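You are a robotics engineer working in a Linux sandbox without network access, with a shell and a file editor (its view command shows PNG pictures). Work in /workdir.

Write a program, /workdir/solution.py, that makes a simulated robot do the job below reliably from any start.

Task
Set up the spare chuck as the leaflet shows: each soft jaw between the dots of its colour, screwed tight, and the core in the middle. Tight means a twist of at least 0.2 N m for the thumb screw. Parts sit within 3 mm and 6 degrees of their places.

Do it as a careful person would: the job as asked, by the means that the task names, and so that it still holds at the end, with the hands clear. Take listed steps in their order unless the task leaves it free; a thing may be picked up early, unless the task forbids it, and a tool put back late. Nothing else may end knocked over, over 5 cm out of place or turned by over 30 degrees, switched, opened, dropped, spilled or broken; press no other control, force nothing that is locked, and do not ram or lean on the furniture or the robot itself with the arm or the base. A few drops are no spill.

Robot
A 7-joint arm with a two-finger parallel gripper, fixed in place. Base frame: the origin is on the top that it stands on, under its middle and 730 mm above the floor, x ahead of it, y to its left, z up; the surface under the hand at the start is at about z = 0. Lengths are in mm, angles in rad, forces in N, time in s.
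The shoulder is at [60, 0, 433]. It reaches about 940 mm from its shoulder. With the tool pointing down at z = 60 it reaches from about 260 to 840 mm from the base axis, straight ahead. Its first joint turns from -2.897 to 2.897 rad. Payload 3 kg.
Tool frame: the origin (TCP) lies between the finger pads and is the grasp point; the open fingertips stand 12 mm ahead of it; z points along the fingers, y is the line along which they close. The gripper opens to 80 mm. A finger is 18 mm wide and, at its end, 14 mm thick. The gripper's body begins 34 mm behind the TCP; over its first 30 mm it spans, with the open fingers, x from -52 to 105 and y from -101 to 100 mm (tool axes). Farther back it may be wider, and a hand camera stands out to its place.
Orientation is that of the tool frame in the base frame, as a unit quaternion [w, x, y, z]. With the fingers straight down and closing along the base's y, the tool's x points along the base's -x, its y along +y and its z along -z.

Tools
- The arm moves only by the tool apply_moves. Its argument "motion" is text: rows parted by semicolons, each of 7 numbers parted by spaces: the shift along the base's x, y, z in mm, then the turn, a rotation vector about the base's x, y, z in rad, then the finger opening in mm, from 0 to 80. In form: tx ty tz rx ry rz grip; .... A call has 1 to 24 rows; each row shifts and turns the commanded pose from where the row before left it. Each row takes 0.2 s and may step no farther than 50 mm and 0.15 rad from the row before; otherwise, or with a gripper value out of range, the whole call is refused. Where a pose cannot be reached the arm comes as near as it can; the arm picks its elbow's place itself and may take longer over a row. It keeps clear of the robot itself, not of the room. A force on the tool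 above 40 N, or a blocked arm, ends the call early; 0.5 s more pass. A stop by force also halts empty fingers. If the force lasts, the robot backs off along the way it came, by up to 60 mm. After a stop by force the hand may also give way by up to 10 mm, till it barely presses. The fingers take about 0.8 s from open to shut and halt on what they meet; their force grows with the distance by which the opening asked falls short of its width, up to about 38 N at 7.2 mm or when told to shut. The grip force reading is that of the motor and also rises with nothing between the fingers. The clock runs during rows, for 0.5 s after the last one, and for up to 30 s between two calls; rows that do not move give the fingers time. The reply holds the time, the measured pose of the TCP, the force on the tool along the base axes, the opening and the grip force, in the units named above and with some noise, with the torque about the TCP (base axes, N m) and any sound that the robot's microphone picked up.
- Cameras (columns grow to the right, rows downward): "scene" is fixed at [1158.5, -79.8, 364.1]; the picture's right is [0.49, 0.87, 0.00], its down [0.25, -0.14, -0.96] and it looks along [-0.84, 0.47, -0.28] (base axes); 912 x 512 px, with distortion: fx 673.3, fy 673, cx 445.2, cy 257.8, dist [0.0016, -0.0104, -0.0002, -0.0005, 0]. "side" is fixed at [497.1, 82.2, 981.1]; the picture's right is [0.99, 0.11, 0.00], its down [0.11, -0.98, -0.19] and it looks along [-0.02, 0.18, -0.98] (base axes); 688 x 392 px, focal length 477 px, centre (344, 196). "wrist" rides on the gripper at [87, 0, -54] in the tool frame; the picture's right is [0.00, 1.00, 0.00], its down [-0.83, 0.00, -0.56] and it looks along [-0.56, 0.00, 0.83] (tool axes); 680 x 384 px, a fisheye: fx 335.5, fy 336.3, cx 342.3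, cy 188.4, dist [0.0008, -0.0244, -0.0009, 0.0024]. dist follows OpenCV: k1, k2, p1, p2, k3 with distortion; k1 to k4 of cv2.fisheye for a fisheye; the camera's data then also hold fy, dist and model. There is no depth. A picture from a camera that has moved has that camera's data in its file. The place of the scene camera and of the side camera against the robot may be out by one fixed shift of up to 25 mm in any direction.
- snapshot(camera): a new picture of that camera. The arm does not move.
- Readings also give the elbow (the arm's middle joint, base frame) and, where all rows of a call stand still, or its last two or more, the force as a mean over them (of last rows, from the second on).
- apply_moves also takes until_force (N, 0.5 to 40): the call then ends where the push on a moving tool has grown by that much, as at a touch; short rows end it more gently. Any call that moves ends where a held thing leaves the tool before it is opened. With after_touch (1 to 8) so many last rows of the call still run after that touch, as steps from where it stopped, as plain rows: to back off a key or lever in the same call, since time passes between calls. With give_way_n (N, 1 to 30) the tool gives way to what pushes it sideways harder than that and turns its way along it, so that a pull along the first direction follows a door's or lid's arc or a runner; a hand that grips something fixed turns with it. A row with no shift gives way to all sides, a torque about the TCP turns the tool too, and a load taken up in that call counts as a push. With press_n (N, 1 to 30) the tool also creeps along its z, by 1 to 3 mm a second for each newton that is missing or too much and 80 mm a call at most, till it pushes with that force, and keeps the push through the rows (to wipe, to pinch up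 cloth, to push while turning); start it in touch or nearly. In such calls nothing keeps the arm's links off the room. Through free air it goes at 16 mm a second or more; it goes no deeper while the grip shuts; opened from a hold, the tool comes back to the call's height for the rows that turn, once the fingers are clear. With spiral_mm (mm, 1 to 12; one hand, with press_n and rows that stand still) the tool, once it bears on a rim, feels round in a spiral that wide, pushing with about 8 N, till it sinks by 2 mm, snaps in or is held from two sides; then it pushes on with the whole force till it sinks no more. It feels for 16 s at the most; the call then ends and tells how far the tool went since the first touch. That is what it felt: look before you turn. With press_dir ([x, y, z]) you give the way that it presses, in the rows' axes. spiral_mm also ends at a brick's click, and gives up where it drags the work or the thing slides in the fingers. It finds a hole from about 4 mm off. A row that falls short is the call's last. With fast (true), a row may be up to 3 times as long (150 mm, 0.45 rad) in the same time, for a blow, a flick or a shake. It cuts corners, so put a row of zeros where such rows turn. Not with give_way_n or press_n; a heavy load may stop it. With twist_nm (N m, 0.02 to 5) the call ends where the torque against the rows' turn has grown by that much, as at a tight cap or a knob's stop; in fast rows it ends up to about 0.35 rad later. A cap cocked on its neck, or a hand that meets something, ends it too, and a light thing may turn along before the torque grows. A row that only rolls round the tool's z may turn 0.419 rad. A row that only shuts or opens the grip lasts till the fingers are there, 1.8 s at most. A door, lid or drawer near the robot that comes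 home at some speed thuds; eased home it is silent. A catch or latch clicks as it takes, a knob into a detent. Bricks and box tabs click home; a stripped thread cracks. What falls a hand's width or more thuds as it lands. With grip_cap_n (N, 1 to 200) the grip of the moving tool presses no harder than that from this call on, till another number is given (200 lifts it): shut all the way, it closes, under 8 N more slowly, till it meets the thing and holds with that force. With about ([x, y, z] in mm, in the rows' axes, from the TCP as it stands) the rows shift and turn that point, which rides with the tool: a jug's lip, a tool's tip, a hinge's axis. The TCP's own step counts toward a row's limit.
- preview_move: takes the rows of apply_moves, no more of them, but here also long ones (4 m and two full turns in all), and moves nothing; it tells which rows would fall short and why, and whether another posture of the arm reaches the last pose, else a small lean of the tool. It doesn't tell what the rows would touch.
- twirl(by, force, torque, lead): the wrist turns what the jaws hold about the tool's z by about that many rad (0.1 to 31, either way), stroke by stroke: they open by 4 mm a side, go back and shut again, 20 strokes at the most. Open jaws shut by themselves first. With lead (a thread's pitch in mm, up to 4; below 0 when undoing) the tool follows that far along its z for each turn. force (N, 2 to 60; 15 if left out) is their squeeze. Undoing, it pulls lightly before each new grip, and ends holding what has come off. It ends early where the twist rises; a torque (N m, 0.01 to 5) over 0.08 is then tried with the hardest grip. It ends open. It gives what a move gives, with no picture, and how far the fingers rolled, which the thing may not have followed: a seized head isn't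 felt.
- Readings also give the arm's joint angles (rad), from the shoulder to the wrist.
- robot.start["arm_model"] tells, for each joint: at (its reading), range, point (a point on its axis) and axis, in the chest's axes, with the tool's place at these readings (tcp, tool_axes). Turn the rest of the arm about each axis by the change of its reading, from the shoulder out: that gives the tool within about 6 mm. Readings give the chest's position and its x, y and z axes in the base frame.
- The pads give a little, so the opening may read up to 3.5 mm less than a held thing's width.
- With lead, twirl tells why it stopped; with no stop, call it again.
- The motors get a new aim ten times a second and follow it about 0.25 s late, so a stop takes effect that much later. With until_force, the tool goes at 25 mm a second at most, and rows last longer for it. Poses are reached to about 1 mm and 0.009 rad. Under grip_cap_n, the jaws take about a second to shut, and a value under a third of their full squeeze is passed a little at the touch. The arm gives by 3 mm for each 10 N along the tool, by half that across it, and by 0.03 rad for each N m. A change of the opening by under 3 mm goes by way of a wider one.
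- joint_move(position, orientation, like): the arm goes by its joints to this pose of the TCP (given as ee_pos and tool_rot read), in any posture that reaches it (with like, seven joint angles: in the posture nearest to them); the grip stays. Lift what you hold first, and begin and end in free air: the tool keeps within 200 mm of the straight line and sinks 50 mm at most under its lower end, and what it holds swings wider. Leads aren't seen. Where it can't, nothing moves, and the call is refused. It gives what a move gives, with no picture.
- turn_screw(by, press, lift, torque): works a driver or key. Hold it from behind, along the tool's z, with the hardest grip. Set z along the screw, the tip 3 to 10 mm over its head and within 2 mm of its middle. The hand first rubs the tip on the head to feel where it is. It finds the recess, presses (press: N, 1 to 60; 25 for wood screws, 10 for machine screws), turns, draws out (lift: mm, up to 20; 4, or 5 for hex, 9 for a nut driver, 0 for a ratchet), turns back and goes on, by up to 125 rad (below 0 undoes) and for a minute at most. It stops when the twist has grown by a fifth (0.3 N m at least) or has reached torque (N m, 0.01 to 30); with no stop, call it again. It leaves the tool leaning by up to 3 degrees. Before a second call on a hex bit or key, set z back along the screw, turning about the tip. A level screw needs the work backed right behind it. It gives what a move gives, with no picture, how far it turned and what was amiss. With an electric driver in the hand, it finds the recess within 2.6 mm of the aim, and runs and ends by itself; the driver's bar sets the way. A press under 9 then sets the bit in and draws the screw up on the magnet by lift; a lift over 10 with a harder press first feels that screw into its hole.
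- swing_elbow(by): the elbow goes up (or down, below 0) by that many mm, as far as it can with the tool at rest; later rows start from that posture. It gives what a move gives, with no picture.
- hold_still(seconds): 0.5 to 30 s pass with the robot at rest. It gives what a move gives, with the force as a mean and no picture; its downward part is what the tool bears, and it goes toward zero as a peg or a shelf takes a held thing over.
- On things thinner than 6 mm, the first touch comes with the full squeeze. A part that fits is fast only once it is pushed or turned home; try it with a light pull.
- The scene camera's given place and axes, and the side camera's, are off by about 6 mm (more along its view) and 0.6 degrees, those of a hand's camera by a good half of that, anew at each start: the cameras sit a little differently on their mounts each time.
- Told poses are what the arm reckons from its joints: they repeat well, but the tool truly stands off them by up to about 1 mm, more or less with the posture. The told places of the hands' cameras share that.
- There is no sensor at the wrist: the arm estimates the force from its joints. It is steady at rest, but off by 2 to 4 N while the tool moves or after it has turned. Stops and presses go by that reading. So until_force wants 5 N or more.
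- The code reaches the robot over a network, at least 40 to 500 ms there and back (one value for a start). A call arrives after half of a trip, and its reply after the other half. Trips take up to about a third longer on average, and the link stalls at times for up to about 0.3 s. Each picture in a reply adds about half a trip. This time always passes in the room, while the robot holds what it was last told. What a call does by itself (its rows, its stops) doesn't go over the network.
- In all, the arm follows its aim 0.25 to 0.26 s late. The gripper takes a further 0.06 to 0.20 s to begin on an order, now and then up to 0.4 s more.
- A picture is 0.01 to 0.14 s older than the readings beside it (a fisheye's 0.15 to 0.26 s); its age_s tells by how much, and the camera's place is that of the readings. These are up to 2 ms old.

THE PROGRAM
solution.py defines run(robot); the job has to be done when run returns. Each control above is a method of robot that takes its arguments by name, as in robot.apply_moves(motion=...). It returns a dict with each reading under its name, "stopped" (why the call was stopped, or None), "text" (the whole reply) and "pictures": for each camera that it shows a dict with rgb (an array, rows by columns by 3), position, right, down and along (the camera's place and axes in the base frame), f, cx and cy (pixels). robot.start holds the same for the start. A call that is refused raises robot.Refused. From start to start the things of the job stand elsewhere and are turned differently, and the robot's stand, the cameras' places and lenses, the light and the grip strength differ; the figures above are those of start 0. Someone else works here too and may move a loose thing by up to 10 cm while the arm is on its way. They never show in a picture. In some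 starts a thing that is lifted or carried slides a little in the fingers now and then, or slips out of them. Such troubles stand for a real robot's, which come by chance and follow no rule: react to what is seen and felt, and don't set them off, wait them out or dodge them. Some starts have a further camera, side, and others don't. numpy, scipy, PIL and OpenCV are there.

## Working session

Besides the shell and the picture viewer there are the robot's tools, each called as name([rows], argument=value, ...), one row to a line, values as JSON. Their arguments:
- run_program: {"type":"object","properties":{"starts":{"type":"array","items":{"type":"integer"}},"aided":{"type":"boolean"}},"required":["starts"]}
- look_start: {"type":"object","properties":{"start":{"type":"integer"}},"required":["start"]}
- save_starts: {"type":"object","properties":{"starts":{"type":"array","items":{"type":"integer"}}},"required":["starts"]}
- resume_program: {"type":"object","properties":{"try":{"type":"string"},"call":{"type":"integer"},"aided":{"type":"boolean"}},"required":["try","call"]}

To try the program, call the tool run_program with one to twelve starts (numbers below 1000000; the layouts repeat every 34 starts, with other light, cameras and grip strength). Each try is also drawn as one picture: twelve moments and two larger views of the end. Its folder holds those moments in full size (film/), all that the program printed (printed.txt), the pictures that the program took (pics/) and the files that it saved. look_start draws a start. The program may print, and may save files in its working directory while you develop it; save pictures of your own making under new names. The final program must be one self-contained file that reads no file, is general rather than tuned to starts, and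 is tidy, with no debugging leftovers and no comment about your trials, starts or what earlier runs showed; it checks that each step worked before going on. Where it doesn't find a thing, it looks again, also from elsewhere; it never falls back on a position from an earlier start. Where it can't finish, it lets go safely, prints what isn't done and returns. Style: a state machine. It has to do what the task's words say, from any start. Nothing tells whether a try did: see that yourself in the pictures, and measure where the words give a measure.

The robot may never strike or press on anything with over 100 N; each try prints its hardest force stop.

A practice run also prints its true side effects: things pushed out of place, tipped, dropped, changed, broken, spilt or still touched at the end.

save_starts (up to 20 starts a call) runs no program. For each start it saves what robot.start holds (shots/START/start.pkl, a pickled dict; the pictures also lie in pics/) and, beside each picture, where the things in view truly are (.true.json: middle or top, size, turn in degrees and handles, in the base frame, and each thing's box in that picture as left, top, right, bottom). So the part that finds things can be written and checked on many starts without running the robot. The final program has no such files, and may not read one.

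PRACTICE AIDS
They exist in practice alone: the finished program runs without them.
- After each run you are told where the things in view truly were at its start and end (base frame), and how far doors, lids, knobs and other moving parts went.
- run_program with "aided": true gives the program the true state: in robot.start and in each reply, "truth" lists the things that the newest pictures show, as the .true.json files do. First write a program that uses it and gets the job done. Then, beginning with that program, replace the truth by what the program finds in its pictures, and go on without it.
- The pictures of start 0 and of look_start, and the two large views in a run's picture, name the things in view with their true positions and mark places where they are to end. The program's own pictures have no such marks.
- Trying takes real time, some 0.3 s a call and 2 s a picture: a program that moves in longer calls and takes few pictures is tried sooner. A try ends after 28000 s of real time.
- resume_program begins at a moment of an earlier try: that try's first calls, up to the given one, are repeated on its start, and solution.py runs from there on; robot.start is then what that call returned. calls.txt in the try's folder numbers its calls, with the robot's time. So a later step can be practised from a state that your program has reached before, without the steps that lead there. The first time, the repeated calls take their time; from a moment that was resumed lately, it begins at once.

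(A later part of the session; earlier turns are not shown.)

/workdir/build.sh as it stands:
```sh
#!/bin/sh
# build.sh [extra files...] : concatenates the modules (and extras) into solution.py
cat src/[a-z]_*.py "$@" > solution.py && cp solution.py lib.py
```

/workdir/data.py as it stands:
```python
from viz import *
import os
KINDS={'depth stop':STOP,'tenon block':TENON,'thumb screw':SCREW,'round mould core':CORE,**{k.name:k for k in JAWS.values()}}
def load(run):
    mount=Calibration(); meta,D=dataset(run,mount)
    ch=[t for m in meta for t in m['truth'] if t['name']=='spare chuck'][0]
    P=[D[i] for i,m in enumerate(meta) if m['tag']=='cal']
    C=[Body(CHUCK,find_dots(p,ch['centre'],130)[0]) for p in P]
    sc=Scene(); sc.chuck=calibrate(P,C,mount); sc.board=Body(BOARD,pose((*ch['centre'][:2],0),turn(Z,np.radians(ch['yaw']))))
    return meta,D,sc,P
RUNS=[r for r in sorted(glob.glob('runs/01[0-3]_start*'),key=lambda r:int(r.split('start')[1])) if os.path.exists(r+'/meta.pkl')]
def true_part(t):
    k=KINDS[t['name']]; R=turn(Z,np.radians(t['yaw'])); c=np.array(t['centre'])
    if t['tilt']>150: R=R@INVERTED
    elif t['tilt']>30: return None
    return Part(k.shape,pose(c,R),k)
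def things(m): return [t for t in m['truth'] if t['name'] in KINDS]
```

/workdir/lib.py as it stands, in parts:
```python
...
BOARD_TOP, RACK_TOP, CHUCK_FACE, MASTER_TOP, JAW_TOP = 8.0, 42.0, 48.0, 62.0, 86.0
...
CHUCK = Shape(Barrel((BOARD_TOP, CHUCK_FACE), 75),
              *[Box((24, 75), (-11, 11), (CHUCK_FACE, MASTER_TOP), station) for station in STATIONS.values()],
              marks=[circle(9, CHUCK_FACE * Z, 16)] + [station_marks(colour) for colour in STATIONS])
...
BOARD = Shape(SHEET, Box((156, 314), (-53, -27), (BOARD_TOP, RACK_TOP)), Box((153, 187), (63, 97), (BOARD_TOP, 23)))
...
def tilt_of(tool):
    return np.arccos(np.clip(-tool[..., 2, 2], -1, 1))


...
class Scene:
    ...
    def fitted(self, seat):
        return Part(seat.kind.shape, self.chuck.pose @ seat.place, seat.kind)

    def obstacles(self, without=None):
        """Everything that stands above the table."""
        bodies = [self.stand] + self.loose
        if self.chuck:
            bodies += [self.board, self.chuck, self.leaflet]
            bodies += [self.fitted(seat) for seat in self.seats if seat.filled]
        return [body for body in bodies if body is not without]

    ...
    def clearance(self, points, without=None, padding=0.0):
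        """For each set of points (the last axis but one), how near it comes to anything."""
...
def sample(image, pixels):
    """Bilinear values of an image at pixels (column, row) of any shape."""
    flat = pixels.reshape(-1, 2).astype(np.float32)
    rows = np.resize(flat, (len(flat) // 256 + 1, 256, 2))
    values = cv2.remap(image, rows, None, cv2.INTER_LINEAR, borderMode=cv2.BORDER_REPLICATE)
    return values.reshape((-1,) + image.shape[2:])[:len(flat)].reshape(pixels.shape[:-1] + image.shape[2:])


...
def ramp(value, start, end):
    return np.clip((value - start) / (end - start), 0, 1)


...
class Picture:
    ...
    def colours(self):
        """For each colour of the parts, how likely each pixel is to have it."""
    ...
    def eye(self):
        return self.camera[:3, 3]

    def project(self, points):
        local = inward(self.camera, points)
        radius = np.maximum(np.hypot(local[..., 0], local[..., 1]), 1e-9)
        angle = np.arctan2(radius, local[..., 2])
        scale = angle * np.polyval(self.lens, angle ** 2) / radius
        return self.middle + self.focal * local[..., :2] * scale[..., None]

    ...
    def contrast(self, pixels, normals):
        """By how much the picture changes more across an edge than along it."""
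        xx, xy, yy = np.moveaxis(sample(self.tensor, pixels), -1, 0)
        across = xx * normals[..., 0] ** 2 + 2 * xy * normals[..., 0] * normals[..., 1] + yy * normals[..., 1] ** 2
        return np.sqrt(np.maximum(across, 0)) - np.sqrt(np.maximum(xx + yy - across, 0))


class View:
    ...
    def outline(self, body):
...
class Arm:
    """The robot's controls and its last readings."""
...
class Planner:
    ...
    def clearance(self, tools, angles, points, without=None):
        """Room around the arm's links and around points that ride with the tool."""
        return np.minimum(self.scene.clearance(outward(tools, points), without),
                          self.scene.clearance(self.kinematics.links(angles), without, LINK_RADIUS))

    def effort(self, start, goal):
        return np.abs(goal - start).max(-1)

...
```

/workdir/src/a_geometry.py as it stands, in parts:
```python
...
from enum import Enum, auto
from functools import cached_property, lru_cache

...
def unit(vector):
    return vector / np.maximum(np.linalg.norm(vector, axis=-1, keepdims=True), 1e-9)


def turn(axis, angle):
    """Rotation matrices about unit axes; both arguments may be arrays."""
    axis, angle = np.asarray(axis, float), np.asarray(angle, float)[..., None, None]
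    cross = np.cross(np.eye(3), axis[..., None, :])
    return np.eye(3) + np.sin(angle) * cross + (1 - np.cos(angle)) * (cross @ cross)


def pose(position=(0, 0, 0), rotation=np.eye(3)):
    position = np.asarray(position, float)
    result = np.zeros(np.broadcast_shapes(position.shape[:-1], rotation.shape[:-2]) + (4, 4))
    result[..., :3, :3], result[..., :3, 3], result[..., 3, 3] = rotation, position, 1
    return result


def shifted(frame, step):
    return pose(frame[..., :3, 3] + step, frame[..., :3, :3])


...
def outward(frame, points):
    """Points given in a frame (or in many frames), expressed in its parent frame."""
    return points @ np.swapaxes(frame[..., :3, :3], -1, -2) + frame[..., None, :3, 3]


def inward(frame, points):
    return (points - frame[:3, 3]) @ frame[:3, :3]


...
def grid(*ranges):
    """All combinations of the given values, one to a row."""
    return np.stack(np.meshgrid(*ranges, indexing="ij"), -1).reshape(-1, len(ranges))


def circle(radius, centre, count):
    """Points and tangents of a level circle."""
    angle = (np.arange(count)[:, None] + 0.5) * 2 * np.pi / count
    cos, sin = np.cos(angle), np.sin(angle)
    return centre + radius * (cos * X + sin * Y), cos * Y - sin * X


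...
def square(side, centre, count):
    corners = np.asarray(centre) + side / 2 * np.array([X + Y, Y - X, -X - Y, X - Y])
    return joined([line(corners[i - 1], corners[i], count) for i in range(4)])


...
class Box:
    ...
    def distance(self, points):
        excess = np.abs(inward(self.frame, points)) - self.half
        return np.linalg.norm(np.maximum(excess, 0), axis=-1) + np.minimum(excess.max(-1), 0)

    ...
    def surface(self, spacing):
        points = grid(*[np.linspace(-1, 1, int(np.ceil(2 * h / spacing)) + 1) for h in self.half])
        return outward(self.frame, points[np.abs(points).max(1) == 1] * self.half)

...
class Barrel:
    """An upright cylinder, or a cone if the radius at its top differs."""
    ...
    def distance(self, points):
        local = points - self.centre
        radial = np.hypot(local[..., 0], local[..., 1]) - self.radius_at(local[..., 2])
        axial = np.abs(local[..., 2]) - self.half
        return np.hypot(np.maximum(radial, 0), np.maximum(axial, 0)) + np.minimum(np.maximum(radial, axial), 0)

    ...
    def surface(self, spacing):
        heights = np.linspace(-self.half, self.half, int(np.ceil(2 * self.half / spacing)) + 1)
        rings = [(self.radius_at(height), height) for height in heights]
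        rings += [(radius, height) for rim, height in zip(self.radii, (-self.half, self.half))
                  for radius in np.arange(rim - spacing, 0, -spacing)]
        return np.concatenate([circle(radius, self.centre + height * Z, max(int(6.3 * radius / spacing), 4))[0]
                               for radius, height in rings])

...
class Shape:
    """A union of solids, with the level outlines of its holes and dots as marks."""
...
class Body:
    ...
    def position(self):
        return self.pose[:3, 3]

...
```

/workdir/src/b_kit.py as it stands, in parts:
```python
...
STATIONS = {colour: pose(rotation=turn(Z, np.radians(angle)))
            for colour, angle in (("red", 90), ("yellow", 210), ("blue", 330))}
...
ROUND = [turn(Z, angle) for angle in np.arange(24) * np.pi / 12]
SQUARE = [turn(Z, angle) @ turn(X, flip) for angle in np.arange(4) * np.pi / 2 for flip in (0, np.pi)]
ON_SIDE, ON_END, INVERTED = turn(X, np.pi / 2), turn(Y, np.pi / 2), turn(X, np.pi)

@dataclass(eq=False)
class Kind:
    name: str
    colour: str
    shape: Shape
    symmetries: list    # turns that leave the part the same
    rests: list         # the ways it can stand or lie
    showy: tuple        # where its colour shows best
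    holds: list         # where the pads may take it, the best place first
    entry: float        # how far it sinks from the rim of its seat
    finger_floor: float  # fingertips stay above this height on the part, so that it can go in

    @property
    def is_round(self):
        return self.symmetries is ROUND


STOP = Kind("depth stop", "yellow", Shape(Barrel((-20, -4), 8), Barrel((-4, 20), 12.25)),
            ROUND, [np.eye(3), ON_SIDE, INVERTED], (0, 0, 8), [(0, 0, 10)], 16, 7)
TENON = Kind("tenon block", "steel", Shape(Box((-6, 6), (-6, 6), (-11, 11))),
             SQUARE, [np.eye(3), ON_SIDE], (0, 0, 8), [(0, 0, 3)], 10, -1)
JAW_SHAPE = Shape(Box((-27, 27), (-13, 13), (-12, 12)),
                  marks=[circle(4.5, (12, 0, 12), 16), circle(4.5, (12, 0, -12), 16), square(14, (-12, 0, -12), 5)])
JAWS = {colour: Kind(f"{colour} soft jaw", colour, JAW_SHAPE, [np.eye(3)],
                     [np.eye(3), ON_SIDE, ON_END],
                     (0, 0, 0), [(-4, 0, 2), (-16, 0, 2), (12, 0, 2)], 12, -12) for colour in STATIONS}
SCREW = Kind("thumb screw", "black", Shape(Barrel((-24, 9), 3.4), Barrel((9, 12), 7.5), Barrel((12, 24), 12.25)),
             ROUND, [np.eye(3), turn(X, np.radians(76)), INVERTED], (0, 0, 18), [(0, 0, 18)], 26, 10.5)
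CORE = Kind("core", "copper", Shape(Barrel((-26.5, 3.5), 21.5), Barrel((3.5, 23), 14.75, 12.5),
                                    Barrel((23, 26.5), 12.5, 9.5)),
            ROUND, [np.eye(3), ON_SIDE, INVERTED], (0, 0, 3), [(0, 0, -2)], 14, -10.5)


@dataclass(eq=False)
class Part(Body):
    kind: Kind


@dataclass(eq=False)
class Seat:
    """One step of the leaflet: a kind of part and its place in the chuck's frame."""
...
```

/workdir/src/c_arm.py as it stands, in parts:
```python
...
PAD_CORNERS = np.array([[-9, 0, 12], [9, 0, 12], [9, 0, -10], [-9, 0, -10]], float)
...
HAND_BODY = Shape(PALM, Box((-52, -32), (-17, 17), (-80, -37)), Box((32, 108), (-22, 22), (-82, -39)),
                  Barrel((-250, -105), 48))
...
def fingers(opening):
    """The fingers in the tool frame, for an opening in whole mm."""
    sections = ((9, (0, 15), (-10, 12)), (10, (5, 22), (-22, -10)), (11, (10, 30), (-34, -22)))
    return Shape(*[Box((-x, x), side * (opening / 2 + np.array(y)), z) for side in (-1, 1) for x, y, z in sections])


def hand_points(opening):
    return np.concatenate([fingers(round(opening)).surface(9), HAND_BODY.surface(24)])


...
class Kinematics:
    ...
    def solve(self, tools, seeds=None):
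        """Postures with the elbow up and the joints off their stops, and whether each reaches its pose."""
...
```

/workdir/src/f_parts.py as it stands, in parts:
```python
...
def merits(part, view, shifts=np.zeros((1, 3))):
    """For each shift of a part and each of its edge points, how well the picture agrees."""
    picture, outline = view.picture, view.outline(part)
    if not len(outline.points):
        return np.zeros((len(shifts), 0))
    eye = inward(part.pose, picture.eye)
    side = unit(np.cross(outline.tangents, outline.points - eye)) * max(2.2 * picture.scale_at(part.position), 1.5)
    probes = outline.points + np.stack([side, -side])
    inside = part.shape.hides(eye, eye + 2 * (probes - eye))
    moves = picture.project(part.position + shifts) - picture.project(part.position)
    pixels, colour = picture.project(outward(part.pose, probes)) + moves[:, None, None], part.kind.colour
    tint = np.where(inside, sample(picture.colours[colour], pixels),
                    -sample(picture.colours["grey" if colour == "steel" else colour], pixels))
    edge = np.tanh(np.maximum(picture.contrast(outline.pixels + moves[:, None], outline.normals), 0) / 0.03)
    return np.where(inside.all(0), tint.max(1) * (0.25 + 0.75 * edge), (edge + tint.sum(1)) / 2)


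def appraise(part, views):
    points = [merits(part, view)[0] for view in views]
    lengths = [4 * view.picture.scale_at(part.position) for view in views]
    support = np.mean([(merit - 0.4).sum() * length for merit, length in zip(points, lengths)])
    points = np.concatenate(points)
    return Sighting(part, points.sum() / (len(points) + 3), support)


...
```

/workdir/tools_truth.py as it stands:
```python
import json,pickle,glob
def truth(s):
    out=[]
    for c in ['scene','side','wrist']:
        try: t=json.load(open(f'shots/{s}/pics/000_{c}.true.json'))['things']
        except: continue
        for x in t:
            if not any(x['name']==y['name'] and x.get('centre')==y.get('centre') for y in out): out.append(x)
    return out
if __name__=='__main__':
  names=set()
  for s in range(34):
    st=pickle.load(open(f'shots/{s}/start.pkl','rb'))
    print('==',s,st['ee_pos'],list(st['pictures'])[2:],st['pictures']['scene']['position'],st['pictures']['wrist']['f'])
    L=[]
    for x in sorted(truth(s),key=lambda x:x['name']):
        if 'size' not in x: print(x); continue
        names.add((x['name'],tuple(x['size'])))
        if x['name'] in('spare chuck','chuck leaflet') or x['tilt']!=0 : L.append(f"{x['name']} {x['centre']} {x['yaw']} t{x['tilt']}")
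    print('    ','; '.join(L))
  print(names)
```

```bash
cd /workdir && cut -c1-170 runs/009_start0/log.txt | sed -n '1,12p;36,90p'; python3 - <<'E'
from tools_truth import *
import numpy as np
np.set_printoptions(precision=0,suppress=True)
for s in range(34):
    T=truth(s); ch=[t for t in T if t['name']=='spare chuck']; cl=[t for t in T if 'cloth' in t['name']]
    if ch and cl:
        ch=ch[0]; a=np.radians(ch['yaw']); R=np.array([[np.cos(a),np.sin(a)],[-np.sin(a),np.cos(a)]])
        c=(np.array(cl[0]['corners'])[:,:2]-ch['centre'][:2])@R.T; print(s,c.min(0),c.max(0),cl[0]['top_z'],end='; ')
E
```

```text
grip [524.  259.5 103.5] [-0.9, -1.2, -0.1] [0.18, -0.14, 0.07] 40.3 0.1
1.042
roll -0.303 14 103.0 [523.3 259.2 103.1] q7 -2.541 q3 0.702 F [-5.5, 1.3, -5.0] T [-0.01, 0.24, 0.08] 40.3 None 
grip [523.1 259.7 103. ] [-7.2, 1.4, -4.8] [0.01, 0.33, 0.06] 24.7 17.6
roll 0.4 12 107.5 [522.7 259.7 102.1] q7 1.463 q3 -0.094 F [2.2, 0.2, 6.6] T [0.09, -0.43, -0.19] 24.7 None 
grip [523.5 259.  103.3] [4.7, -0.8, 5.7] [0.08, -0.42, -0.16] 35.7 0.1
    thumb screw [523.0, 259.0, 84.0] 55.0 [60.0, 108.0]
    spare chuck [470.0, 290.0, 35.0] 0.0 [8.0, 62.0]
roll -0.3330714285714286 14 113.2 [523.7 259.2 102.2] q7 -2.402 q3 0.688 F [-0.3, 2.5, 0.3] T [-0.23, -0.03, -0.02] 35.7 None 
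grip [523.4 259.5 102.4] [-1.9, 2.9, 1.6] [-0.09, -0.02, 0.0] 24.7 18.4
roll 0.4 12 117.5 [523.  259.4 101.5] q7 1.59 q3 -0.105 F [1.1, -1.6, 4.6] T [0.23, -0.49, -0.13] 24.7 None 
grip [523.9 258.8 102.3] [4.4, -2.7, 4.1] [0.14, -0.52, -0.11] 35.7 0.0
grip [523.9 259.3  99.2] [6.7, -1.6, 4.6] [0.08, -0.27, 0.0] 35.7 0.0
    thumb screw [523.0, 259.0, 79.0] 120.0 [55.0, 103.0]
    spare chuck [471.0, 290.0, 35.0] 0.0 [8.0, 62.0]
roll -0.34400000000000003 14 164.1 [523.9 258.7  98.4] q7 -2.414 q3 0.709 F [0.8, 1.9, 2.5] T [-0.22, 0.04, 0.1] 35.7 None 
grip [524.  259.8  98.2] [2.5, 4.6, 0.6] [-0.15, 0.05, 0.14] 24.7 18.3
roll 0.4 12 168.5 [523.1 259.6  98.1] q7 1.616 q3 -0.07 F [1.9, -3.6, 4.0] T [0.2, -0.32, -0.11] 24.7 None 
grip [524.  259.1  98.2] [4.0, -2.7, 3.9] [0.2, -0.52, -0.09] 35.7 0.0
    thumb screw [523.0, 259.0, 78.0] -150.0 [54.0, 102.0]
    spare chuck [471.0, 290.0, 35.0] 0.0 [8.0, 62.0]
roll -0.34400000000000003 14 174.3 [524.1 261.1  98.2] q7 -2.29 q3 0.7 F [-0.5, -0.4, -1.0] T [-0.12, 0.07, -0.07] 35.7 None stopped in row 14: the force on the tool pass
grip [524.7 260.1  98.1] [1.2, -3.9, 0.6] [-0.19, 0.22, -0.02] 24.7 18.7
roll 0.4 12 178.8 [523.1 260.3  98.3] q7 1.698 q3 -0.093 F [3.2, -7.1, 4.8] T [0.54, -0.51, -0.06] 24.7 None 
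grip [524.4 260.7  98. ] [5.9, -2.6, 4.0] [0.49, -0.47, -0.17] 35.7 0.0
    thumb screw [523.0, 259.0, 77.0] -50.0 [53.0, 101.0]
    spare chuck [471.0, 290.0, 35.0] 0.0 [8.0, 62.0]
roll -0.3498571428571428 14 184.0 [524.6 260.8  98. ] q7 -2.384 q3 0.71 F [1.6, 0.1, 0.9] T [0.15, 0.1, -0.25] 35.7 None 
grip [524.4 260.2  98.1] [2.2, -1.6, 1.5] [0.08, 0.07, 0.01] 24.7 18.0
roll 0.4 12 187.4 [523.5 258.8  98. ] q7 -1.072 q3 0.511 F [1.1, 1.3, -0.2] T [0.04, -0.26, 0.14] 24.7 None stopped in row 5: the torque grew by the amount as
    thumb screw [523.0, 259.0, 77.0] -63.0 [53.0, 101.0]
    spare chuck [471.0, 290.0, 35.0] 0.0 [8.0, 62.0]
grip [523.9 258.5  97.9] [0.3, -0.3, 0.7] [0.18, -0.18, 0.16] 35.7 0.1
roll -0.3 3 190.1 [523.8 258.7  98.1] q7 -1.89 q3 0.649 F [1.1, 1.1, 1.8] T [0.16, -0.17, 0.21] 35.7 None 
grip [524.1 259.2  98.3] [1.1, 4.5, 0.3] [0.03, -0.35, 0.47] 24.3 37.7
roll 0.008 1 191.9 [524.  259.2  98.3] q7 -1.873 q3 0.642 F [2.0, 4.1, 0.9] T [0.17, -0.21, 0.46] 24.3 None 
roll 0.008 1 192.7 [524.  259.2  98.3] q7 -1.869 q3 0.642 F [2.0, 4.5, 0.9] T [-0.02, -0.34, 0.34] 24.3 None 
roll 0.008 1 193.4 [523.9 259.2  98.3] q7 -1.864 q3 0.641 F [2.3, 5.0, -0.4] T [0.12, -0.31, 0.44] 24.3 None 
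roll 0.008 1 194.2 [523.8 259.2  98.2] q7 -1.854 q3 0.639 F [1.5, 3.3, 0.1] T [0.32, -0.32, 0.37] 24.3 None 
roll 0.008 1 195.0 [523.7 259.2  98.3] q7 -1.845 q3 0.637 F [2.5, 3.3, -0.4] T [0.37, -0.3, 0.47] 24.3 None 
roll 0.008 1 195.8 [523.6 259.1  98.2] q7 -1.841 q3 0.637 F [-0.3, 2.8, -0.1] T [0.61, -0.23, 0.41] 24.3 None 
roll 0.008 1 196.6 [523.6 259.1  98.2] q7 -1.834 q3 0.635 F [0.4, 4.4, -0.2] T [0.43, -0.23, 0.43] 24.3 None 
roll 0.008 1 197.4 [523.5 258.9  98.1] q7 -1.826 q3 0.635 F [-1.4, 2.0, -0.4] T [0.38, -0.21, 0.57] 24.3 None 
roll 0.008 1 198.2 [523.6 258.9  98.1] q7 -1.819 q3 0.634 F [-1.8, 1.2, -0.9] T [0.49, -0.19, 0.6] 24.3 None 
roll 0.008 1 198.9 [523.6 258.9  98.1] q7 -1.819 q3 0.634 F [-1.5, 1.3, -0.9] T [0.35, -0.18, 0.61] 24.3 None 
roll 0.008 1 199.7 [523.6 258.8  98.1] q7 -1.806 q3 0.632 F [4.6, 3.1, -1.7] T [0.33, -0.2, 0.54] 24.3 None 
roll 0.008 1 200.4 [523.6 258.8  98.1] q7 -1.798 q3 0.628 F [-1.8, -1.4, 2.7] T [0.34, -0.11, 0.48] 24.3 None 
roll 0.008 1 201.2 [523.6 258.7  98.1] q7 -1.787 q3 0.628 F [-2.8, -3.3, 14.1] T [0.08, -0.19, 0.55] 24.3 None 
roll 0.008 1 202.0 [523.5 258.7  98.1] q7 -1.785 q3 0.628 F [0.5, -0.4, 6.4] T [0.12, -0.17, 0.36] 24.3 None 
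    thumb screw [523.0, 259.0, 77.0] -64.0 [53.0, 101.0]
    spare chuck [471.0, 290.0, 35.0] 0.0 [8.0, 62.0]
roll 0.03 1 202.9 [523.5 258.6  98.1] q7 -1.754 q3 0.621 F [0.7, 0.3, -0.5] T [0.14, -0.16, 0.6] 24.3 None 
roll 0.03 1 203.7 [523.5 258.6  98.1] q7 -1.742 q3 0.625 F [1.7, 2.3, -0.2] T [0.04, -0.09, 0.52] 24.3 None 
roll 0.03 1 204.4 [523.8 258.4  98.1] q7 -1.716 q3 0.621 F [-0.6, 1.2, 0.2] T [0.26, -0.09, 0.59] 24.3 None 
roll 0.03 1 205.2 [523.7 258.4  98.1] q7 -1.679 q3 0.611 F [0.3, 1.9, 0.6] T [-0.18, -0.07, 0.6] 24.3 None 
roll 0.03 1 206.0 [523.7 258.4  98.1] q7 -1.656 q3 0.607 F [0.0, 0.5, 0.9] T [0.19, -0.17, 0.54] 24.3 None 
roll 0.03 1 206.8 [523.6 258.4  98.1] q7 -1.63 q3 0.604 F [1.3, 0.2, 0.1] T [-0.34, 0.07, 0.47] 24.3 None 
roll 0.03 1 207.5 [523.5 258.4  98.1] q7 -1.597 q3 0.599 F [-0.2, 0.9, -0.3] T [0.1, -0.17, 0.39] 24.3 None 
roll 0.03 1 208.3 [523.5 258.4  98.1] q7 -1.573 q3 0.593 F [1.0, -0.2, 0.6] T [-0.19, 0.08, 0.27] 24.3 None 
    thumb screw [523.0, 259.0, 77.0] -65.0 [53.0, 101.0]
    spare chuck [471.0, 290.0, 35.0] 0.0 [8.0, 62.0]
grip [523.4 258.4  98.1] [0.7, -0.1, 0.3] [-0.03, -0.03, 0.23] 40.3 0.0
    thumb screw [523.0, 259.0, 77.0] -64.0 [53.0, 101.0]
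    spare chuck [471.0, 290.0, 35.0] 0.0 [8.0, 62.0]
24 [512. -33.] [581. 201.] 56.0; 
```

```bash
cd /workdir && export OMP_NUM_THREADS=1 OPENBLAS_NUM_THREADS=1 && python3 - <<'E'
s=open('src/b_kit.py').read()
old=s[s.index('@dataclass(eq=False)\nclass Kind'):s.index('@dataclass(eq=False)\nclass Part')]
new='''@dataclass(eq=False)
class Kind:
    name: str
    colour: str
    shape: Shape
    symmetries: list        # turns that leave the part the same
    rests: list             # the ways it can stand or lie
    showy: tuple            # where its colour shows best
    holds: list             # where the pads may take it, the best place first
    tail: tuple             # where they take it when it stands on its head
    entry: float            # how far it sinks from the rim of its seat
    finger_floor: float     # the fingertips stay above this height on the part, so that it can go right in
    closings: tuple = (Y,)  # the lines along which the fingers may close, but for the symmetries

    @property
    def is_round(self):
        return self.symmetries is ROUND


STOP = Kind("depth stop", "yellow", Shape(Barrel((-20, -4), 8), Barrel((-4, 20), 12.25)),
            ROUND, [np.eye(3), ON_SIDE, INVERTED],
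            showy=(0, 0, 8), holds=[(0, 0, 10)], tail=(0, 0, -16), entry=16, finger_floor=12.5)
TENON = Kind("tenon block", "steel", Shape(Box((-6, 6), (-6, 6), (-11, 11))),
             SQUARE, [np.eye(3), ON_SIDE],
             showy=(0, 0, 8), holds=[(0, 0, 4)], tail=(0, 0, -4), entry=10, finger_floor=1.5)
JAW_SHAPE = Shape(Box((-27, 27), (-13, 13), (-12, 12)),
                  marks=[circle(4.5, (12, 0, 12), 16), circle(4.5, (12, 0, -12), 16), square(14, (-12, 0, -12), 5)])
JAWS = {colour: Kind(f"{colour} soft jaw", colour, JAW_SHAPE, [np.eye(3)], [np.eye(3), ON_SIDE, ON_END],
                     showy=(0, 0, 0), holds=[(-2, 0, 3), (-16, 0, 3), (14, 0, 3)], tail=(0, 0, -4), entry=12,
                     finger_floor=-9, closings=(Y, -Y, X, -X)) for colour in STATIONS}
SCREW = Kind("thumb screw", "black", Shape(Barrel((-24, 9), 3.4), Barrel((9, 12), 7.5), Barrel((12, 24), 12.25)),
             ROUND, [np.eye(3), turn(X, np.radians(76)), INVERTED],
             showy=(0, 0, 18), holds=[(0, 0, 18)], tail=(0, 0, -17), entry=26, finger_floor=13)
CORE = Kind("core", "copper", Shape(Barrel((-26.5, 3.5), 21.5), Barrel((3.5, 23), 14.75, 12.5),
                                    Barrel((23, 26.5), 12.5, 9.5)),
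            ROUND, [np.eye(3), ON_SIDE, INVERTED],
            showy=(0, 0, 3), holds=[(0, 0, -2)], tail=(0, 0, -16), entry=14, finger_floor=-10)
KINDS = [STOP, TENON, *JAWS.values(), SCREW, CORE]


'''
s=s.replace(old,new)
s=s.replace('''class Part(Body):
    kind: Kind
''','''class Part(Body):
    kind: Kind

    def skin(self, spacing=5):
        return outward(self.pose, self.shape.surface(spacing))
''')
open('src/b_kit.py','w').write(s)
s=open('src/f_parts.py').read()
old=s[s.index('    pixels, colour = picture.project(outward(part.pose, probes))'):s.index('def appraise')]
new='''    tint = sample(picture.colours[part.kind.colour], picture.project(outward(part.pose, probes)) + moves[:, None, None])
    edge = np.tanh(np.maximum(picture.contrast(outline.pixels + moves[:, None], outline.normals), 0) / 0.03)
    within, rim = tint.max(1) * (0.25 + 0.75 * edge), (edge + (tint * np.where(inside, 1, -1)).sum(1)) / 2
    return np.where(inside.all(0), within, rim)


'''
s=s.replace(old,new)
open('src/f_parts.py','w').write(s)
s=open('src/c_arm.py').read()
s=s.replace('''def hand_points(opening):
    return np.concatenate([fingers(round(opening)).surface(9), HAND_BODY.surface(24)])
''','''def hand_points(opening, fine=False):
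    front = HAND_BODY.surface(7)[HAND_BODY.surface(7)[:, 2] > -50] if fine else np.zeros((0, 3))
    return np.concatenate([fingers(round(opening)).surface(4 if fine else 9), HAND_BODY.surface(24), front])
''')
open('src/c_arm.py','w').write(s)
E
cat > src/h_transfers.py <<'E'
# ---------------------------------------------------------------------------------------------
# Planning how a part is taken and where it is put
# ---------------------------------------------------------------------------------------------

PITCHES = np.radians([0, 10, -10, 20, -20, 28, -28, 35, -35, 40, 45, 50, 55, 60])
STAND_OFF = 70.0        # the hand comes and leaves along its fingers over this distance
HOVER = 38.0            # a part waits this far above the rim of its seat
LEAST_ROOM = 1.8


@dataclass
class Grasp:
    tool: np.ndarray        # where the tool takes the part
    held: np.ndarray        # the part in the tool's frame
    width: float
    opening: float
    rise: float             # how far above its seat the part is let go
    price: float


@dataclass
class Transfer:
    part: Part
    grasp: Grasp
    lift: float             # straight up, before the hand draws back
    approach: np.ndarray    # the posture in front of the part
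    goal: np.ndarray        # the part's pose when it is let go
    hover: np.ndarray       # the posture above the goal
    seat: Seat              # None if the part is only set down
    price: float


def drawn_back(tools, distance):
    return shifted(tools, -distance * tools[..., :3, 2])


def grasps_of(part, pitch, hold, rise=None):
    """The grasps of one style all round a part; with a rise, those that let it go into its seat."""
    kind, grasps = part.kind, []
    floor = part.skin()[:, 2].min()
    twists = (0, 0.35, -0.35, 0.62, -0.62) if kind is TENON and abs(part.pose[2, 2]) > 0.9 else (0,)
    for twist, symmetry, (rank, closing) in product(twists, kind.symmetries, enumerate(kind.closings)):
        frame = pose(part.position, turn(Z, twist) @ part.pose[:3, :3] @ symmetry)
        across, axis = frame[:3, :3] @ closing, frame[:3, 2]
        if abs(across[2]) > 0.2 or kind is TENON and axis[2] < -0.5:
            continue
        down = unit(across * across[2] - Z)
        rotation = np.c_[np.cross(across, down), across, down] @ turn(Y, pitch)
        if rise is not None and rotation[:, 2] @ axis > -0.4:
            continue
        spot = outward(frame, np.array([hold - closing * (closing @ hold)]))[0]
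        pad = spot + PAD_CORNERS @ rotation.T
        push = np.zeros(3)
        if rise is not None:
            push += axis * max(kind.finger_floor - rise - inward(frame, pad)[:, 2].min(), 0)
        push += Z * max(floor + 2.5 - (pad + push)[:, 2].min(), 0)
        underside = outward(pose(spot + push, rotation), HAND_BODY.surface(24))[:, 2].min()
        push += Z * max(floor + 4 - underside, 0)
        beyond = np.linalg.norm(np.maximum(np.abs(push @ rotation) - (7, 0, 9), 0))
        if beyond > 7.5:
            continue
        span = np.arange(0, 30, 0.25)
        width = 2 * span[kind.shape.distance(inward(frame, spot[None]) + span[:, None] * closing) <= 0].max()
        tool = pose(spot + push, rotation)
        price = beyond / 5 + rank // 2 + 3 * abs(twist)
        grasps.append(Grasp(tool, np.linalg.inv(tool) @ frame, width, width * (1 + 0.7 * abs(twist)) + 11,
                            rise or 0.0, price))
    return grasps


class TransferPlanner(Planner):
    def rate(self, paths, openings, load=None, without=None):
        """Prices of paths of the tool (infinite where they won't do), and the postures at their second poses.

        A path begins where the part is taken or let go; a load is checked along its last poses.
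        """
        angles, usable = self.kinematics.solve(paths[:, 0])
        prices, hovers = np.full(len(paths), np.inf), angles.copy()
        usable &= self.kinematics.slack(angles) > 0.1
        for index in np.flatnonzero(usable):
            path = paths[index]
            if self.clearance(path[:1], angles[[index]], hand_points(openings[index]))[0] < LEAST_ROOM:
                continue
            postures, reached = self.kinematics.solve(path, np.tile(angles[index], (len(path), 1)))
            slack = self.kinematics.slack(postures).min()
            room = self.clearance(path, postures, hand_points(openings[index])).min()
            if reached.all() and slack > 0.1 and room > LEAST_ROOM:
                prices[index] = 4 * max(0.4 - slack, 0) + 0.15 * self.effort(self.arm.angles, postures[1])
                hovers[index] = postures[1]
        return prices, hovers
E
echo
```

```text
(no output)
```

```bash
cd /workdir && export OMP_NUM_THREADS=1 OPENBLAS_NUM_THREADS=1 && sed -i 's/^from functools import cached_property, lru_cache/from functools import cached_property, lru_cache\nfrom itertools import product/' src/a_geometry.py && cat > src/h_transfers.py <<'E'
# ---------------------------------------------------------------------------------------------
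# Planning how a part is taken and where it is put
# ---------------------------------------------------------------------------------------------

PITCHES = np.radians([0, 10, -10, 20, -20, 28, -28, 35, -35, 40, 45, 50, 55, 60])
STAND_OFF = 70.0        # the hand comes and leaves along its fingers over this distance
HOVER = 38.0            # a part waits this far above the rim of its seat
LEAST_ROOM = 1.8


@dataclass
class Grasp:
    tool: np.ndarray        # where the tool takes the part
    held: np.ndarray        # the part in the tool's frame
    width: float
    opening: float
    price: float


@dataclass
class Goal:
    pose: np.ndarray        # of the part, as it is let go
    drop: float             # how far it comes straight down to get there
    seat: Seat = None       # none if the part is only set down
    rise: float = 0.0       # how far it has yet to sink into its seat
    price: float = 0.0


@dataclass
class Transfer:
    part: Part
    grasp: Grasp
    lift: float             # straight up, before the hand draws back
    approach: np.ndarray    # the posture in front of the part
    goal: Goal
    hover: np.ndarray       # the posture above the goal
    price: float


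def drawn_back(tool, distance):
    return shifted(tool, -distance * tool[:3, 2])


def grasps_of(part, closing, hold, pitch, finger_floor):
    """The grasps of one style all round a part. The fingertips stay above finger_floor on it, if one is given."""
    kind, grasps = part.kind, []
    floor, hold = part.skin()[:, 2].min(), hold - closing * (closing @ hold)
    span = np.arange(0, 30, 0.25)
    width = 2 * span[kind.shape.distance(hold + span[:, None] * closing) <= 0].max()
    twists = (0, 0.35, -0.35, 0.62, -0.62) if kind is TENON and abs(part.pose[2, 2]) > 0.9 else (0,)
    for twist, symmetry in product(twists, kind.symmetries):
        frame = pose(part.position, turn(Z, twist) @ part.pose[:3, :3] @ symmetry)
        across, axis = frame[:3, :3] @ closing, frame[:3, 2]
        down = unit(across * across[2] - Z)
        rotation = np.c_[np.cross(across, down), across, down] @ turn(Y, pitch)
        if abs(across[2]) > 0.2 or (finger_floor is not None or kind is TENON) and rotation[:, 2] @ axis > -0.4:
            continue
        start = pose(outward(frame, hold[None])[0], rotation)
        tool = start
        if finger_floor is not None:
            tool = shifted(tool, axis * max(finger_floor - inward(frame, outward(tool, PAD_CORNERS))[:, 2].min(), 0))
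        for points, room in ((PAD_CORNERS, 2.5), (HAND_BODY.surface(24), 4)):
            tool = shifted(tool, Z * max(floor + room - outward(tool, points)[:, 2].min(), 0))
        off_pad = np.linalg.norm(np.maximum(np.abs(inward(tool, start[:3, 3])) - (7, 0, 9), 0))
        if off_pad < 7.5:
            opening = width * (1 + 0.7 * abs(twist)) + 11
            grasps.append(Grasp(tool, np.linalg.inv(tool) @ frame, width, opening, off_pad / 5 + 3 * abs(twist)))
    return grasps


class TransferPlanner(Planner):
    def cheapest(self, paths, prices, opening, part, load=None):
        """The price and index of the best path of the tool, and the posture at its second pose; or None.

        A path begins where the part is taken or let go. A load rides along its last two poses.
        """
        paths, body = np.array(paths), HAND_BODY.surface(24)
        angles, usable = self.kinematics.solve(paths[:, 0])
        slack = self.kinematics.slack(angles)
        indices = np.flatnonzero(usable & (slack > 0.1))
        ends, angles = paths[indices, 0], angles[indices]
        rooms = self.clearance(ends, angles, body), self.scene.clearance(outward(ends, fingers(round(opening)).surface(9)))
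        prices = (np.array(prices)[indices] + 4 * np.maximum(0.45 - slack[indices], 0) + 1.2 * tilt_of(ends)
                  + 0.1 * self.effort(self.arm.angles, angles) + ramp(rooms[0], 12, 0) + ramp(rooms[1], 5, 0))
        for best in np.argsort(prices):
            if min(rooms[0][best], rooms[1][best]) > LEAST_ROOM:
                path = paths[indices[best]]
                postures, reached = self.kinematics.solve(path, np.tile(angles[best], (len(path), 1)))
                if (reached.all() and self.kinematics.slack(postures).min() > 0.1
                        and self.has_room(path, postures, opening, part, load)):
                    return prices[best], indices[best], postures[1]
        return None

    def has_room(self, path, postures, opening, part, load):
        if load is not None and self.scene.clearance(outward(path[-2:], load), part).min() < LEAST_ROOM:
            return False
        return self.clearance(path, postures, hand_points(opening, fine=True)).min() > LEAST_ROOM

    def lift_for(self, part):
        """Far enough to draw a part out of a hole that it stands in."""
        foot = part.position * (1, 1, 0) + Z * (part.skin()[:, 2].min() + 6)
        return 42.0 if self.scene.clearance(foot[None], part) < 1 else 12.0

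    def pick_path(self, tool, lift):
        lifted = shifted(tool, lift * Z)
        return ([tool] + [drawn_back(tool, distance) for distance in (STAND_OFF, 40, 20, 10)]
                + [lifted, drawn_back(lifted, 20), drawn_back(lifted, 50)])

    def combine(self, part, grasps, goals_for, price):
        """The best transfer with one of some grasps that are all alike to the part, or None."""
        if not grasps:
            return None
        lift, opening = self.lift_for(part), max(grasp.opening for grasp in grasps)
        load = outward(grasps[0].held, part.shape.surface(6))
        pick = self.cheapest([self.pick_path(grasp.tool, lift) for grasp in grasps],
                             [grasp.price for grasp in grasps], opening, part, load)
        if pick is None:
            return None
        grasp = replace(grasps[pick[1]], opening=opening)
        goals = goals_for(grasp)
        tools = [goal.pose @ np.linalg.inv(grasp.held) for goal in goals]
        paths = [[tool] + [shifted(tool, share * goal.drop * Z) for share in (1, 0.5, 0.2)]
                 + [drawn_back(tool, distance) for distance in (15, 40, STAND_OFF)] for tool, goal in zip(tools, goals)]
        put = self.cheapest(paths, [goal.price for goal in goals], grasp.width + 9, part) if goals else None
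        return put and Transfer(part, grasp, lift, pick[2], goals[put[1]], put[2], price + pick[0] + put[0])

    def best_of(self, part, styles):
        """The cheapest transfer among styles (price, closing, hold, pitch, finger floor, goals for a grasp)."""
        best = None
        for price, closing, hold, pitch, finger_floor, goals_for in sorted(styles, key=lambda s: s[0] + abs(s[3])):
            if best and price + 1.2 * abs(pitch) > best.price - 1:
                break
            grasps = grasps_of(part, closing, np.array(hold, float), pitch, finger_floor)
            for alike in ([g for g in grasps if g.opening == opening] for opening in sorted({g.opening for g in grasps})):
                transfer = self.combine(part, alike, goals_for, price)
                if transfer:
                    best = transfer if best is None or transfer.price < best.price else best
                    break
        return best

    def to_seat(self, part, seats):
        """A transfer of a part into one of some seats, or None."""
        kind = part.kind

        def goals_at(rise):
            goals = [Goal(shifted(self.scene.fitted(seat).pose @ pose(rotation=symmetry), rise * Z),
                          HOVER + kind.entry - rise, seat, rise)
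                     for seat in seats for symmetry in kind.symmetries if symmetry[2, 2] > 0]
            return lambda grasp: goals

        return self.best_of(part, [(0.4 * rank + index // 2 + 1.5 * share, closing, hold, pitch,
                                    kind.finger_floor - share * kind.entry, goals_at(share * kind.entry))
                                   for (rank, hold), (index, closing), share, pitch
                                   in product(enumerate(kind.holds), enumerate(kind.closings), (0, 0.25, 0.5), PITCHES)])

    def free_spots(self, part):
        """Places on the board with much room round them, in easy reach."""
        spots = outward(self.scene.board.pose, grid(np.arange(-350, 351, 25), np.arange(-80, 131, 25), [BOARD_TOP]))
        others = [body for body in self.scene.obstacles(part) if body is not self.scene.board]
        room = np.min([solid.distance(inward(self.scene.board.pose, spots)) for solid in BOARD.solids[1:]]
                      + [body.distance(spots + 20 * Z) for body in others], axis=0)
        reach = np.linalg.norm((spots - self.kinematics.shoulder)[:, :2], axis=1)
        merit = np.minimum(room, 110) - 0.3 * np.maximum(np.abs(reach - 480) - 60, 0)
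        chosen = []
        for spot in spots[np.argsort(-merit)]:
            if len(chosen) < 3 and all(np.linalg.norm(spot - other) > 90 for other in chosen):
                chosen.append(spot)
        return chosen

    def set_down_goals(self, kind, rotation, spots):
        """Goals that stand a part on free spots, its top towards the robot if it lies."""
        goals = []
        for (rank, spot), yaw in product(enumerate(spots), ROUND):
            turned = yaw @ rotation
            height = 0.5 - (kind.shape.surface(3) @ turned[2]).min()
            away = turned[:2, 2] @ unit((spot - self.kinematics.shoulder)[:2])
            goals.append(Goal(pose(spot + height * Z, turned), 60.0, price=0.5 * rank + 1 + away))
        return goals

    def to_board(self, part):
        """A transfer to a free spot, or None. A part that stands on its head is laid over there."""
        kind, spots = part.kind, self.free_spots(part)
        inverted = kind is not TENON and part.pose[2, 2] < -0.5

        def goals_after(tip):
            return lambda grasp: self.set_down_goals(
                kind, grasp.tool[:3, :3] @ turn(Y, -tip) @ grasp.held[:3, :3], spots)

        holds, tips = ([kind.tail], np.radians([88, 76, 66])) if inverted else (kind.holds, [0])
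        return self.best_of(part, [(0.4 * rank + index // 2 + order, closing, hold, pitch, None, goals_after(tip))
                                   for (rank, hold), (index, closing), (order, tip), pitch
                                   in product(enumerate(holds), enumerate(kind.closings), enumerate(tips), PITCHES)])
E
./build.sh; cat > t9.py <<'E'
from data import *
from tools_truth import truth
import time,sys
from multiprocessing import Pool
class R:
    def __init__(s,st): s.start=st
def part_of(t):
    k=KINDS[t['name']]; Rz=turn(Z,np.radians(t['yaw'])); c=np.array(t['centre'],float)
    Rr=Rz@(INVERTED if t['tilt']>150 else k.rests[1] if t['tilt']>30 else np.eye(3))
    p=Part(k.shape,pose(c,Rr),k); fl=0 if t['foot_top_z'][0]<4 else 8
    p.pose[2,3]+=fl-p.skin()[:,2].min(); return p
def setup(s):
    st=pickle.load(open(f'shots/{s}/start.pkl','rb')); st.setdefault('stopped',None); arm=Arm(R(st)); sc=Scene(); T=truth(s)
    ch=[t for t in T if t['name']=='spare chuck']
    if not ch: return None
    f=pose((*ch[0]['centre'][:2],0),turn(Z,np.radians(ch[0]['yaw']))); sc.chuck=Body(CHUCK,f); sc.board=Body(BOARD,f)
    sc.loose=[part_of(t) for t in T if t['name'] in KINDS]
    return arm,sc,TransferPlanner(arm,sc)
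def desc(t): 
    g=t.grasp; return '%s p%.0f>%.0f r%.0f $%.1f'%(t.part.kind.name[:3],np.degrees(tilt_of(g.tool))*np.sign(g.tool[2,0]+1e-9),np.degrees(tilt_of(t.goal.pose@np.linalg.inv(g.held))),t.goal.rise,t.price)
def one(s):
    x=setup(s)
    if x is None: return f'{s} -'
    arm,sc,pl=x; out=[]; t0=time.time()
    for step in sc.steps:
        for p in sorted([p for p in sc.loose if any(p.kind is q.kind for q in step)],key=lambda p:abs(p.pose[2,2])):
            seats=[q for q in step if q.kind is p.kind and not q.filled]
            for k in range(3):
                t=pl.to_seat(p,seats) if p.pose[2,2]>-.5 else None
                if t: break
                u=pl.to_board(p)
                if not u: break
                out.append('STAGE '+desc(u)); 
                if p.pose[2,2]<-.5:
                    h=np.arctan2(u.goal.pose[1,2],u.goal.pose[0,2]); p.pose=pose(u.goal.pose[:3,3],turn(Z,h+np.pi/2)@p.kind.rests[1]); p.pose[2,3]+=8-p.skin()[:,2].min()
                else: p.pose=u.goal.pose
            if t:
                t.goal.seat.filled=True
                if t.price>1.6: out.append(desc(t))
            else: out.append('FAIL %s %s'%(p.kind.name,p.position.round())); seats[0].filled=True
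            sc.loose.remove(p)
    return '%d %.0fs '%(s,time.time()-t0)+'; '.join(out)
if __name__=='__main__':
    for l in Pool(2).map(one,[int(a) for a in sys.argv[1:]] or range(34),1): print(l)
E
timeout 550 python3 t9.py
```

```text
0 4s dep p-10>10 r4 $1.7; ten p40>50 r2 $5.5
1 10s ten p28>28 r0 $4.6; yel p-10>10 r0 $2.6; thu p20>20 r0 $1.6; thu p35>35 r0 $2.5
2 -
3 5s ten p40>40 r0 $3.0
4 6s dep p-20>20 r4 $3.8; ten p50>50 r2 $4.9
5 14s dep p10>10 r4 $1.7; ten p35>35 r0 $2.5; red p55>55 r3 $5.1
6 3s ten p0>0 r0 $1.8
7 -
8 6s ten p0>0 r0 $2.4; ten p28>28 r0 $2.3
9 2s FAIL tenon block [230. 139.   6.]
10 2s 
11 12s ten p28>28 r0 $2.2; red p60>60 r0 $5.9
12 10s ten p35>35 r0 $2.5; ten p28>28 r2 $2.7; yel p-10>10 r0 $2.6; cor p20>20 r0 $1.7
13 12s dep p-10>10 r4 $1.7; ten p-10>10 r0 $2.2; ten p35>35 r0 $3.2; ten p35>35 r0 $2.6; STAGE thu p50>26 r0 $4.4; thu p-10>66 r0 $3.4
14 4s ten p28>28 r0 $2.4
15 4s FAIL tenon block [320. 137.   6.]; ten p55>55 r0 $5.9
16 7s ten p10>10 r0 $2.2; STAGE thu p55>21 r0 $4.0; thu p-10>66 r0 $3.3
17 -
18 7s dep p28>28 r8 $3.3; ten p28>28 r2 $2.5
19 11s dep p20>20 r4 $2.2; ten p20>20 r2 $1.9; blu p0>0 r0 $1.7; thu p28>28 r0 $2.1; thu p35>35 r0 $2.4; thu p35>35 r0 $2.8
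20 -
21 10s dep p10>10 r4 $1.6; ten p10>10 r0 $2.7; yel p20>20 r0 $2.6; thu p20>20 r0 $1.6; thu p35>35 r0 $2.5
22 11s ten p20>20 r0 $2.6; red p0>0 r0 $2.1; yel p10>10 r0 $2.5; thu p-10>66 r0 $2.5
23 12s dep p20>20 r8 $2.2; ten p-28>28 r0 $3.6; yel p-20>20 r0 $2.7; thu p20>20 r0 $1.9; thu p35>35 r0 $2.5
24 10s dep p20>20 r4 $2.2; ten p0>0 r0 $1.7; blu p0>0 r0 $1.7; thu p28>28 r0 $2.1; thu p35>35 r0 $2.4; thu p28>28 r0 $2.7
25 10s dep p20>20 r4 $2.0; ten p0>0 r0 $1.6; blu p0>0 r0 $1.9; thu p28>28 r0 $2.0; thu p35>35 r0 $2.4; thu p28>28 r0 $2.7
26 5s dep p28>28 r4 $4.4; ten p45>45 r0 $4.8
27 3s ten p0>0 r0 $1.8
28 12s ten p0>0 r0 $2.1; ten p0>0 r0 $2.2; yel p28>28 r0 $3.0; thu p20>20 r0 $1.9; thu p35>35 r0 $2.5
29 5s ten p55>55 r0 $4.1; ten p-10>10 r0 $1.8
30 6s thu p10>10 r0 $1.6; thu p20>20 r0 $2.1; thu p35>35 r0 $2.6
31 5s ten p0>0 r0 $1.7; yel p0>0 r0 $1.7; cor p20>20 r0 $2.2
32 -
33 8s STAGE thu p45>21 r0 $4.3; thu p-10>66 r0 $3.4; cor p20>20 r0 $2.1
```

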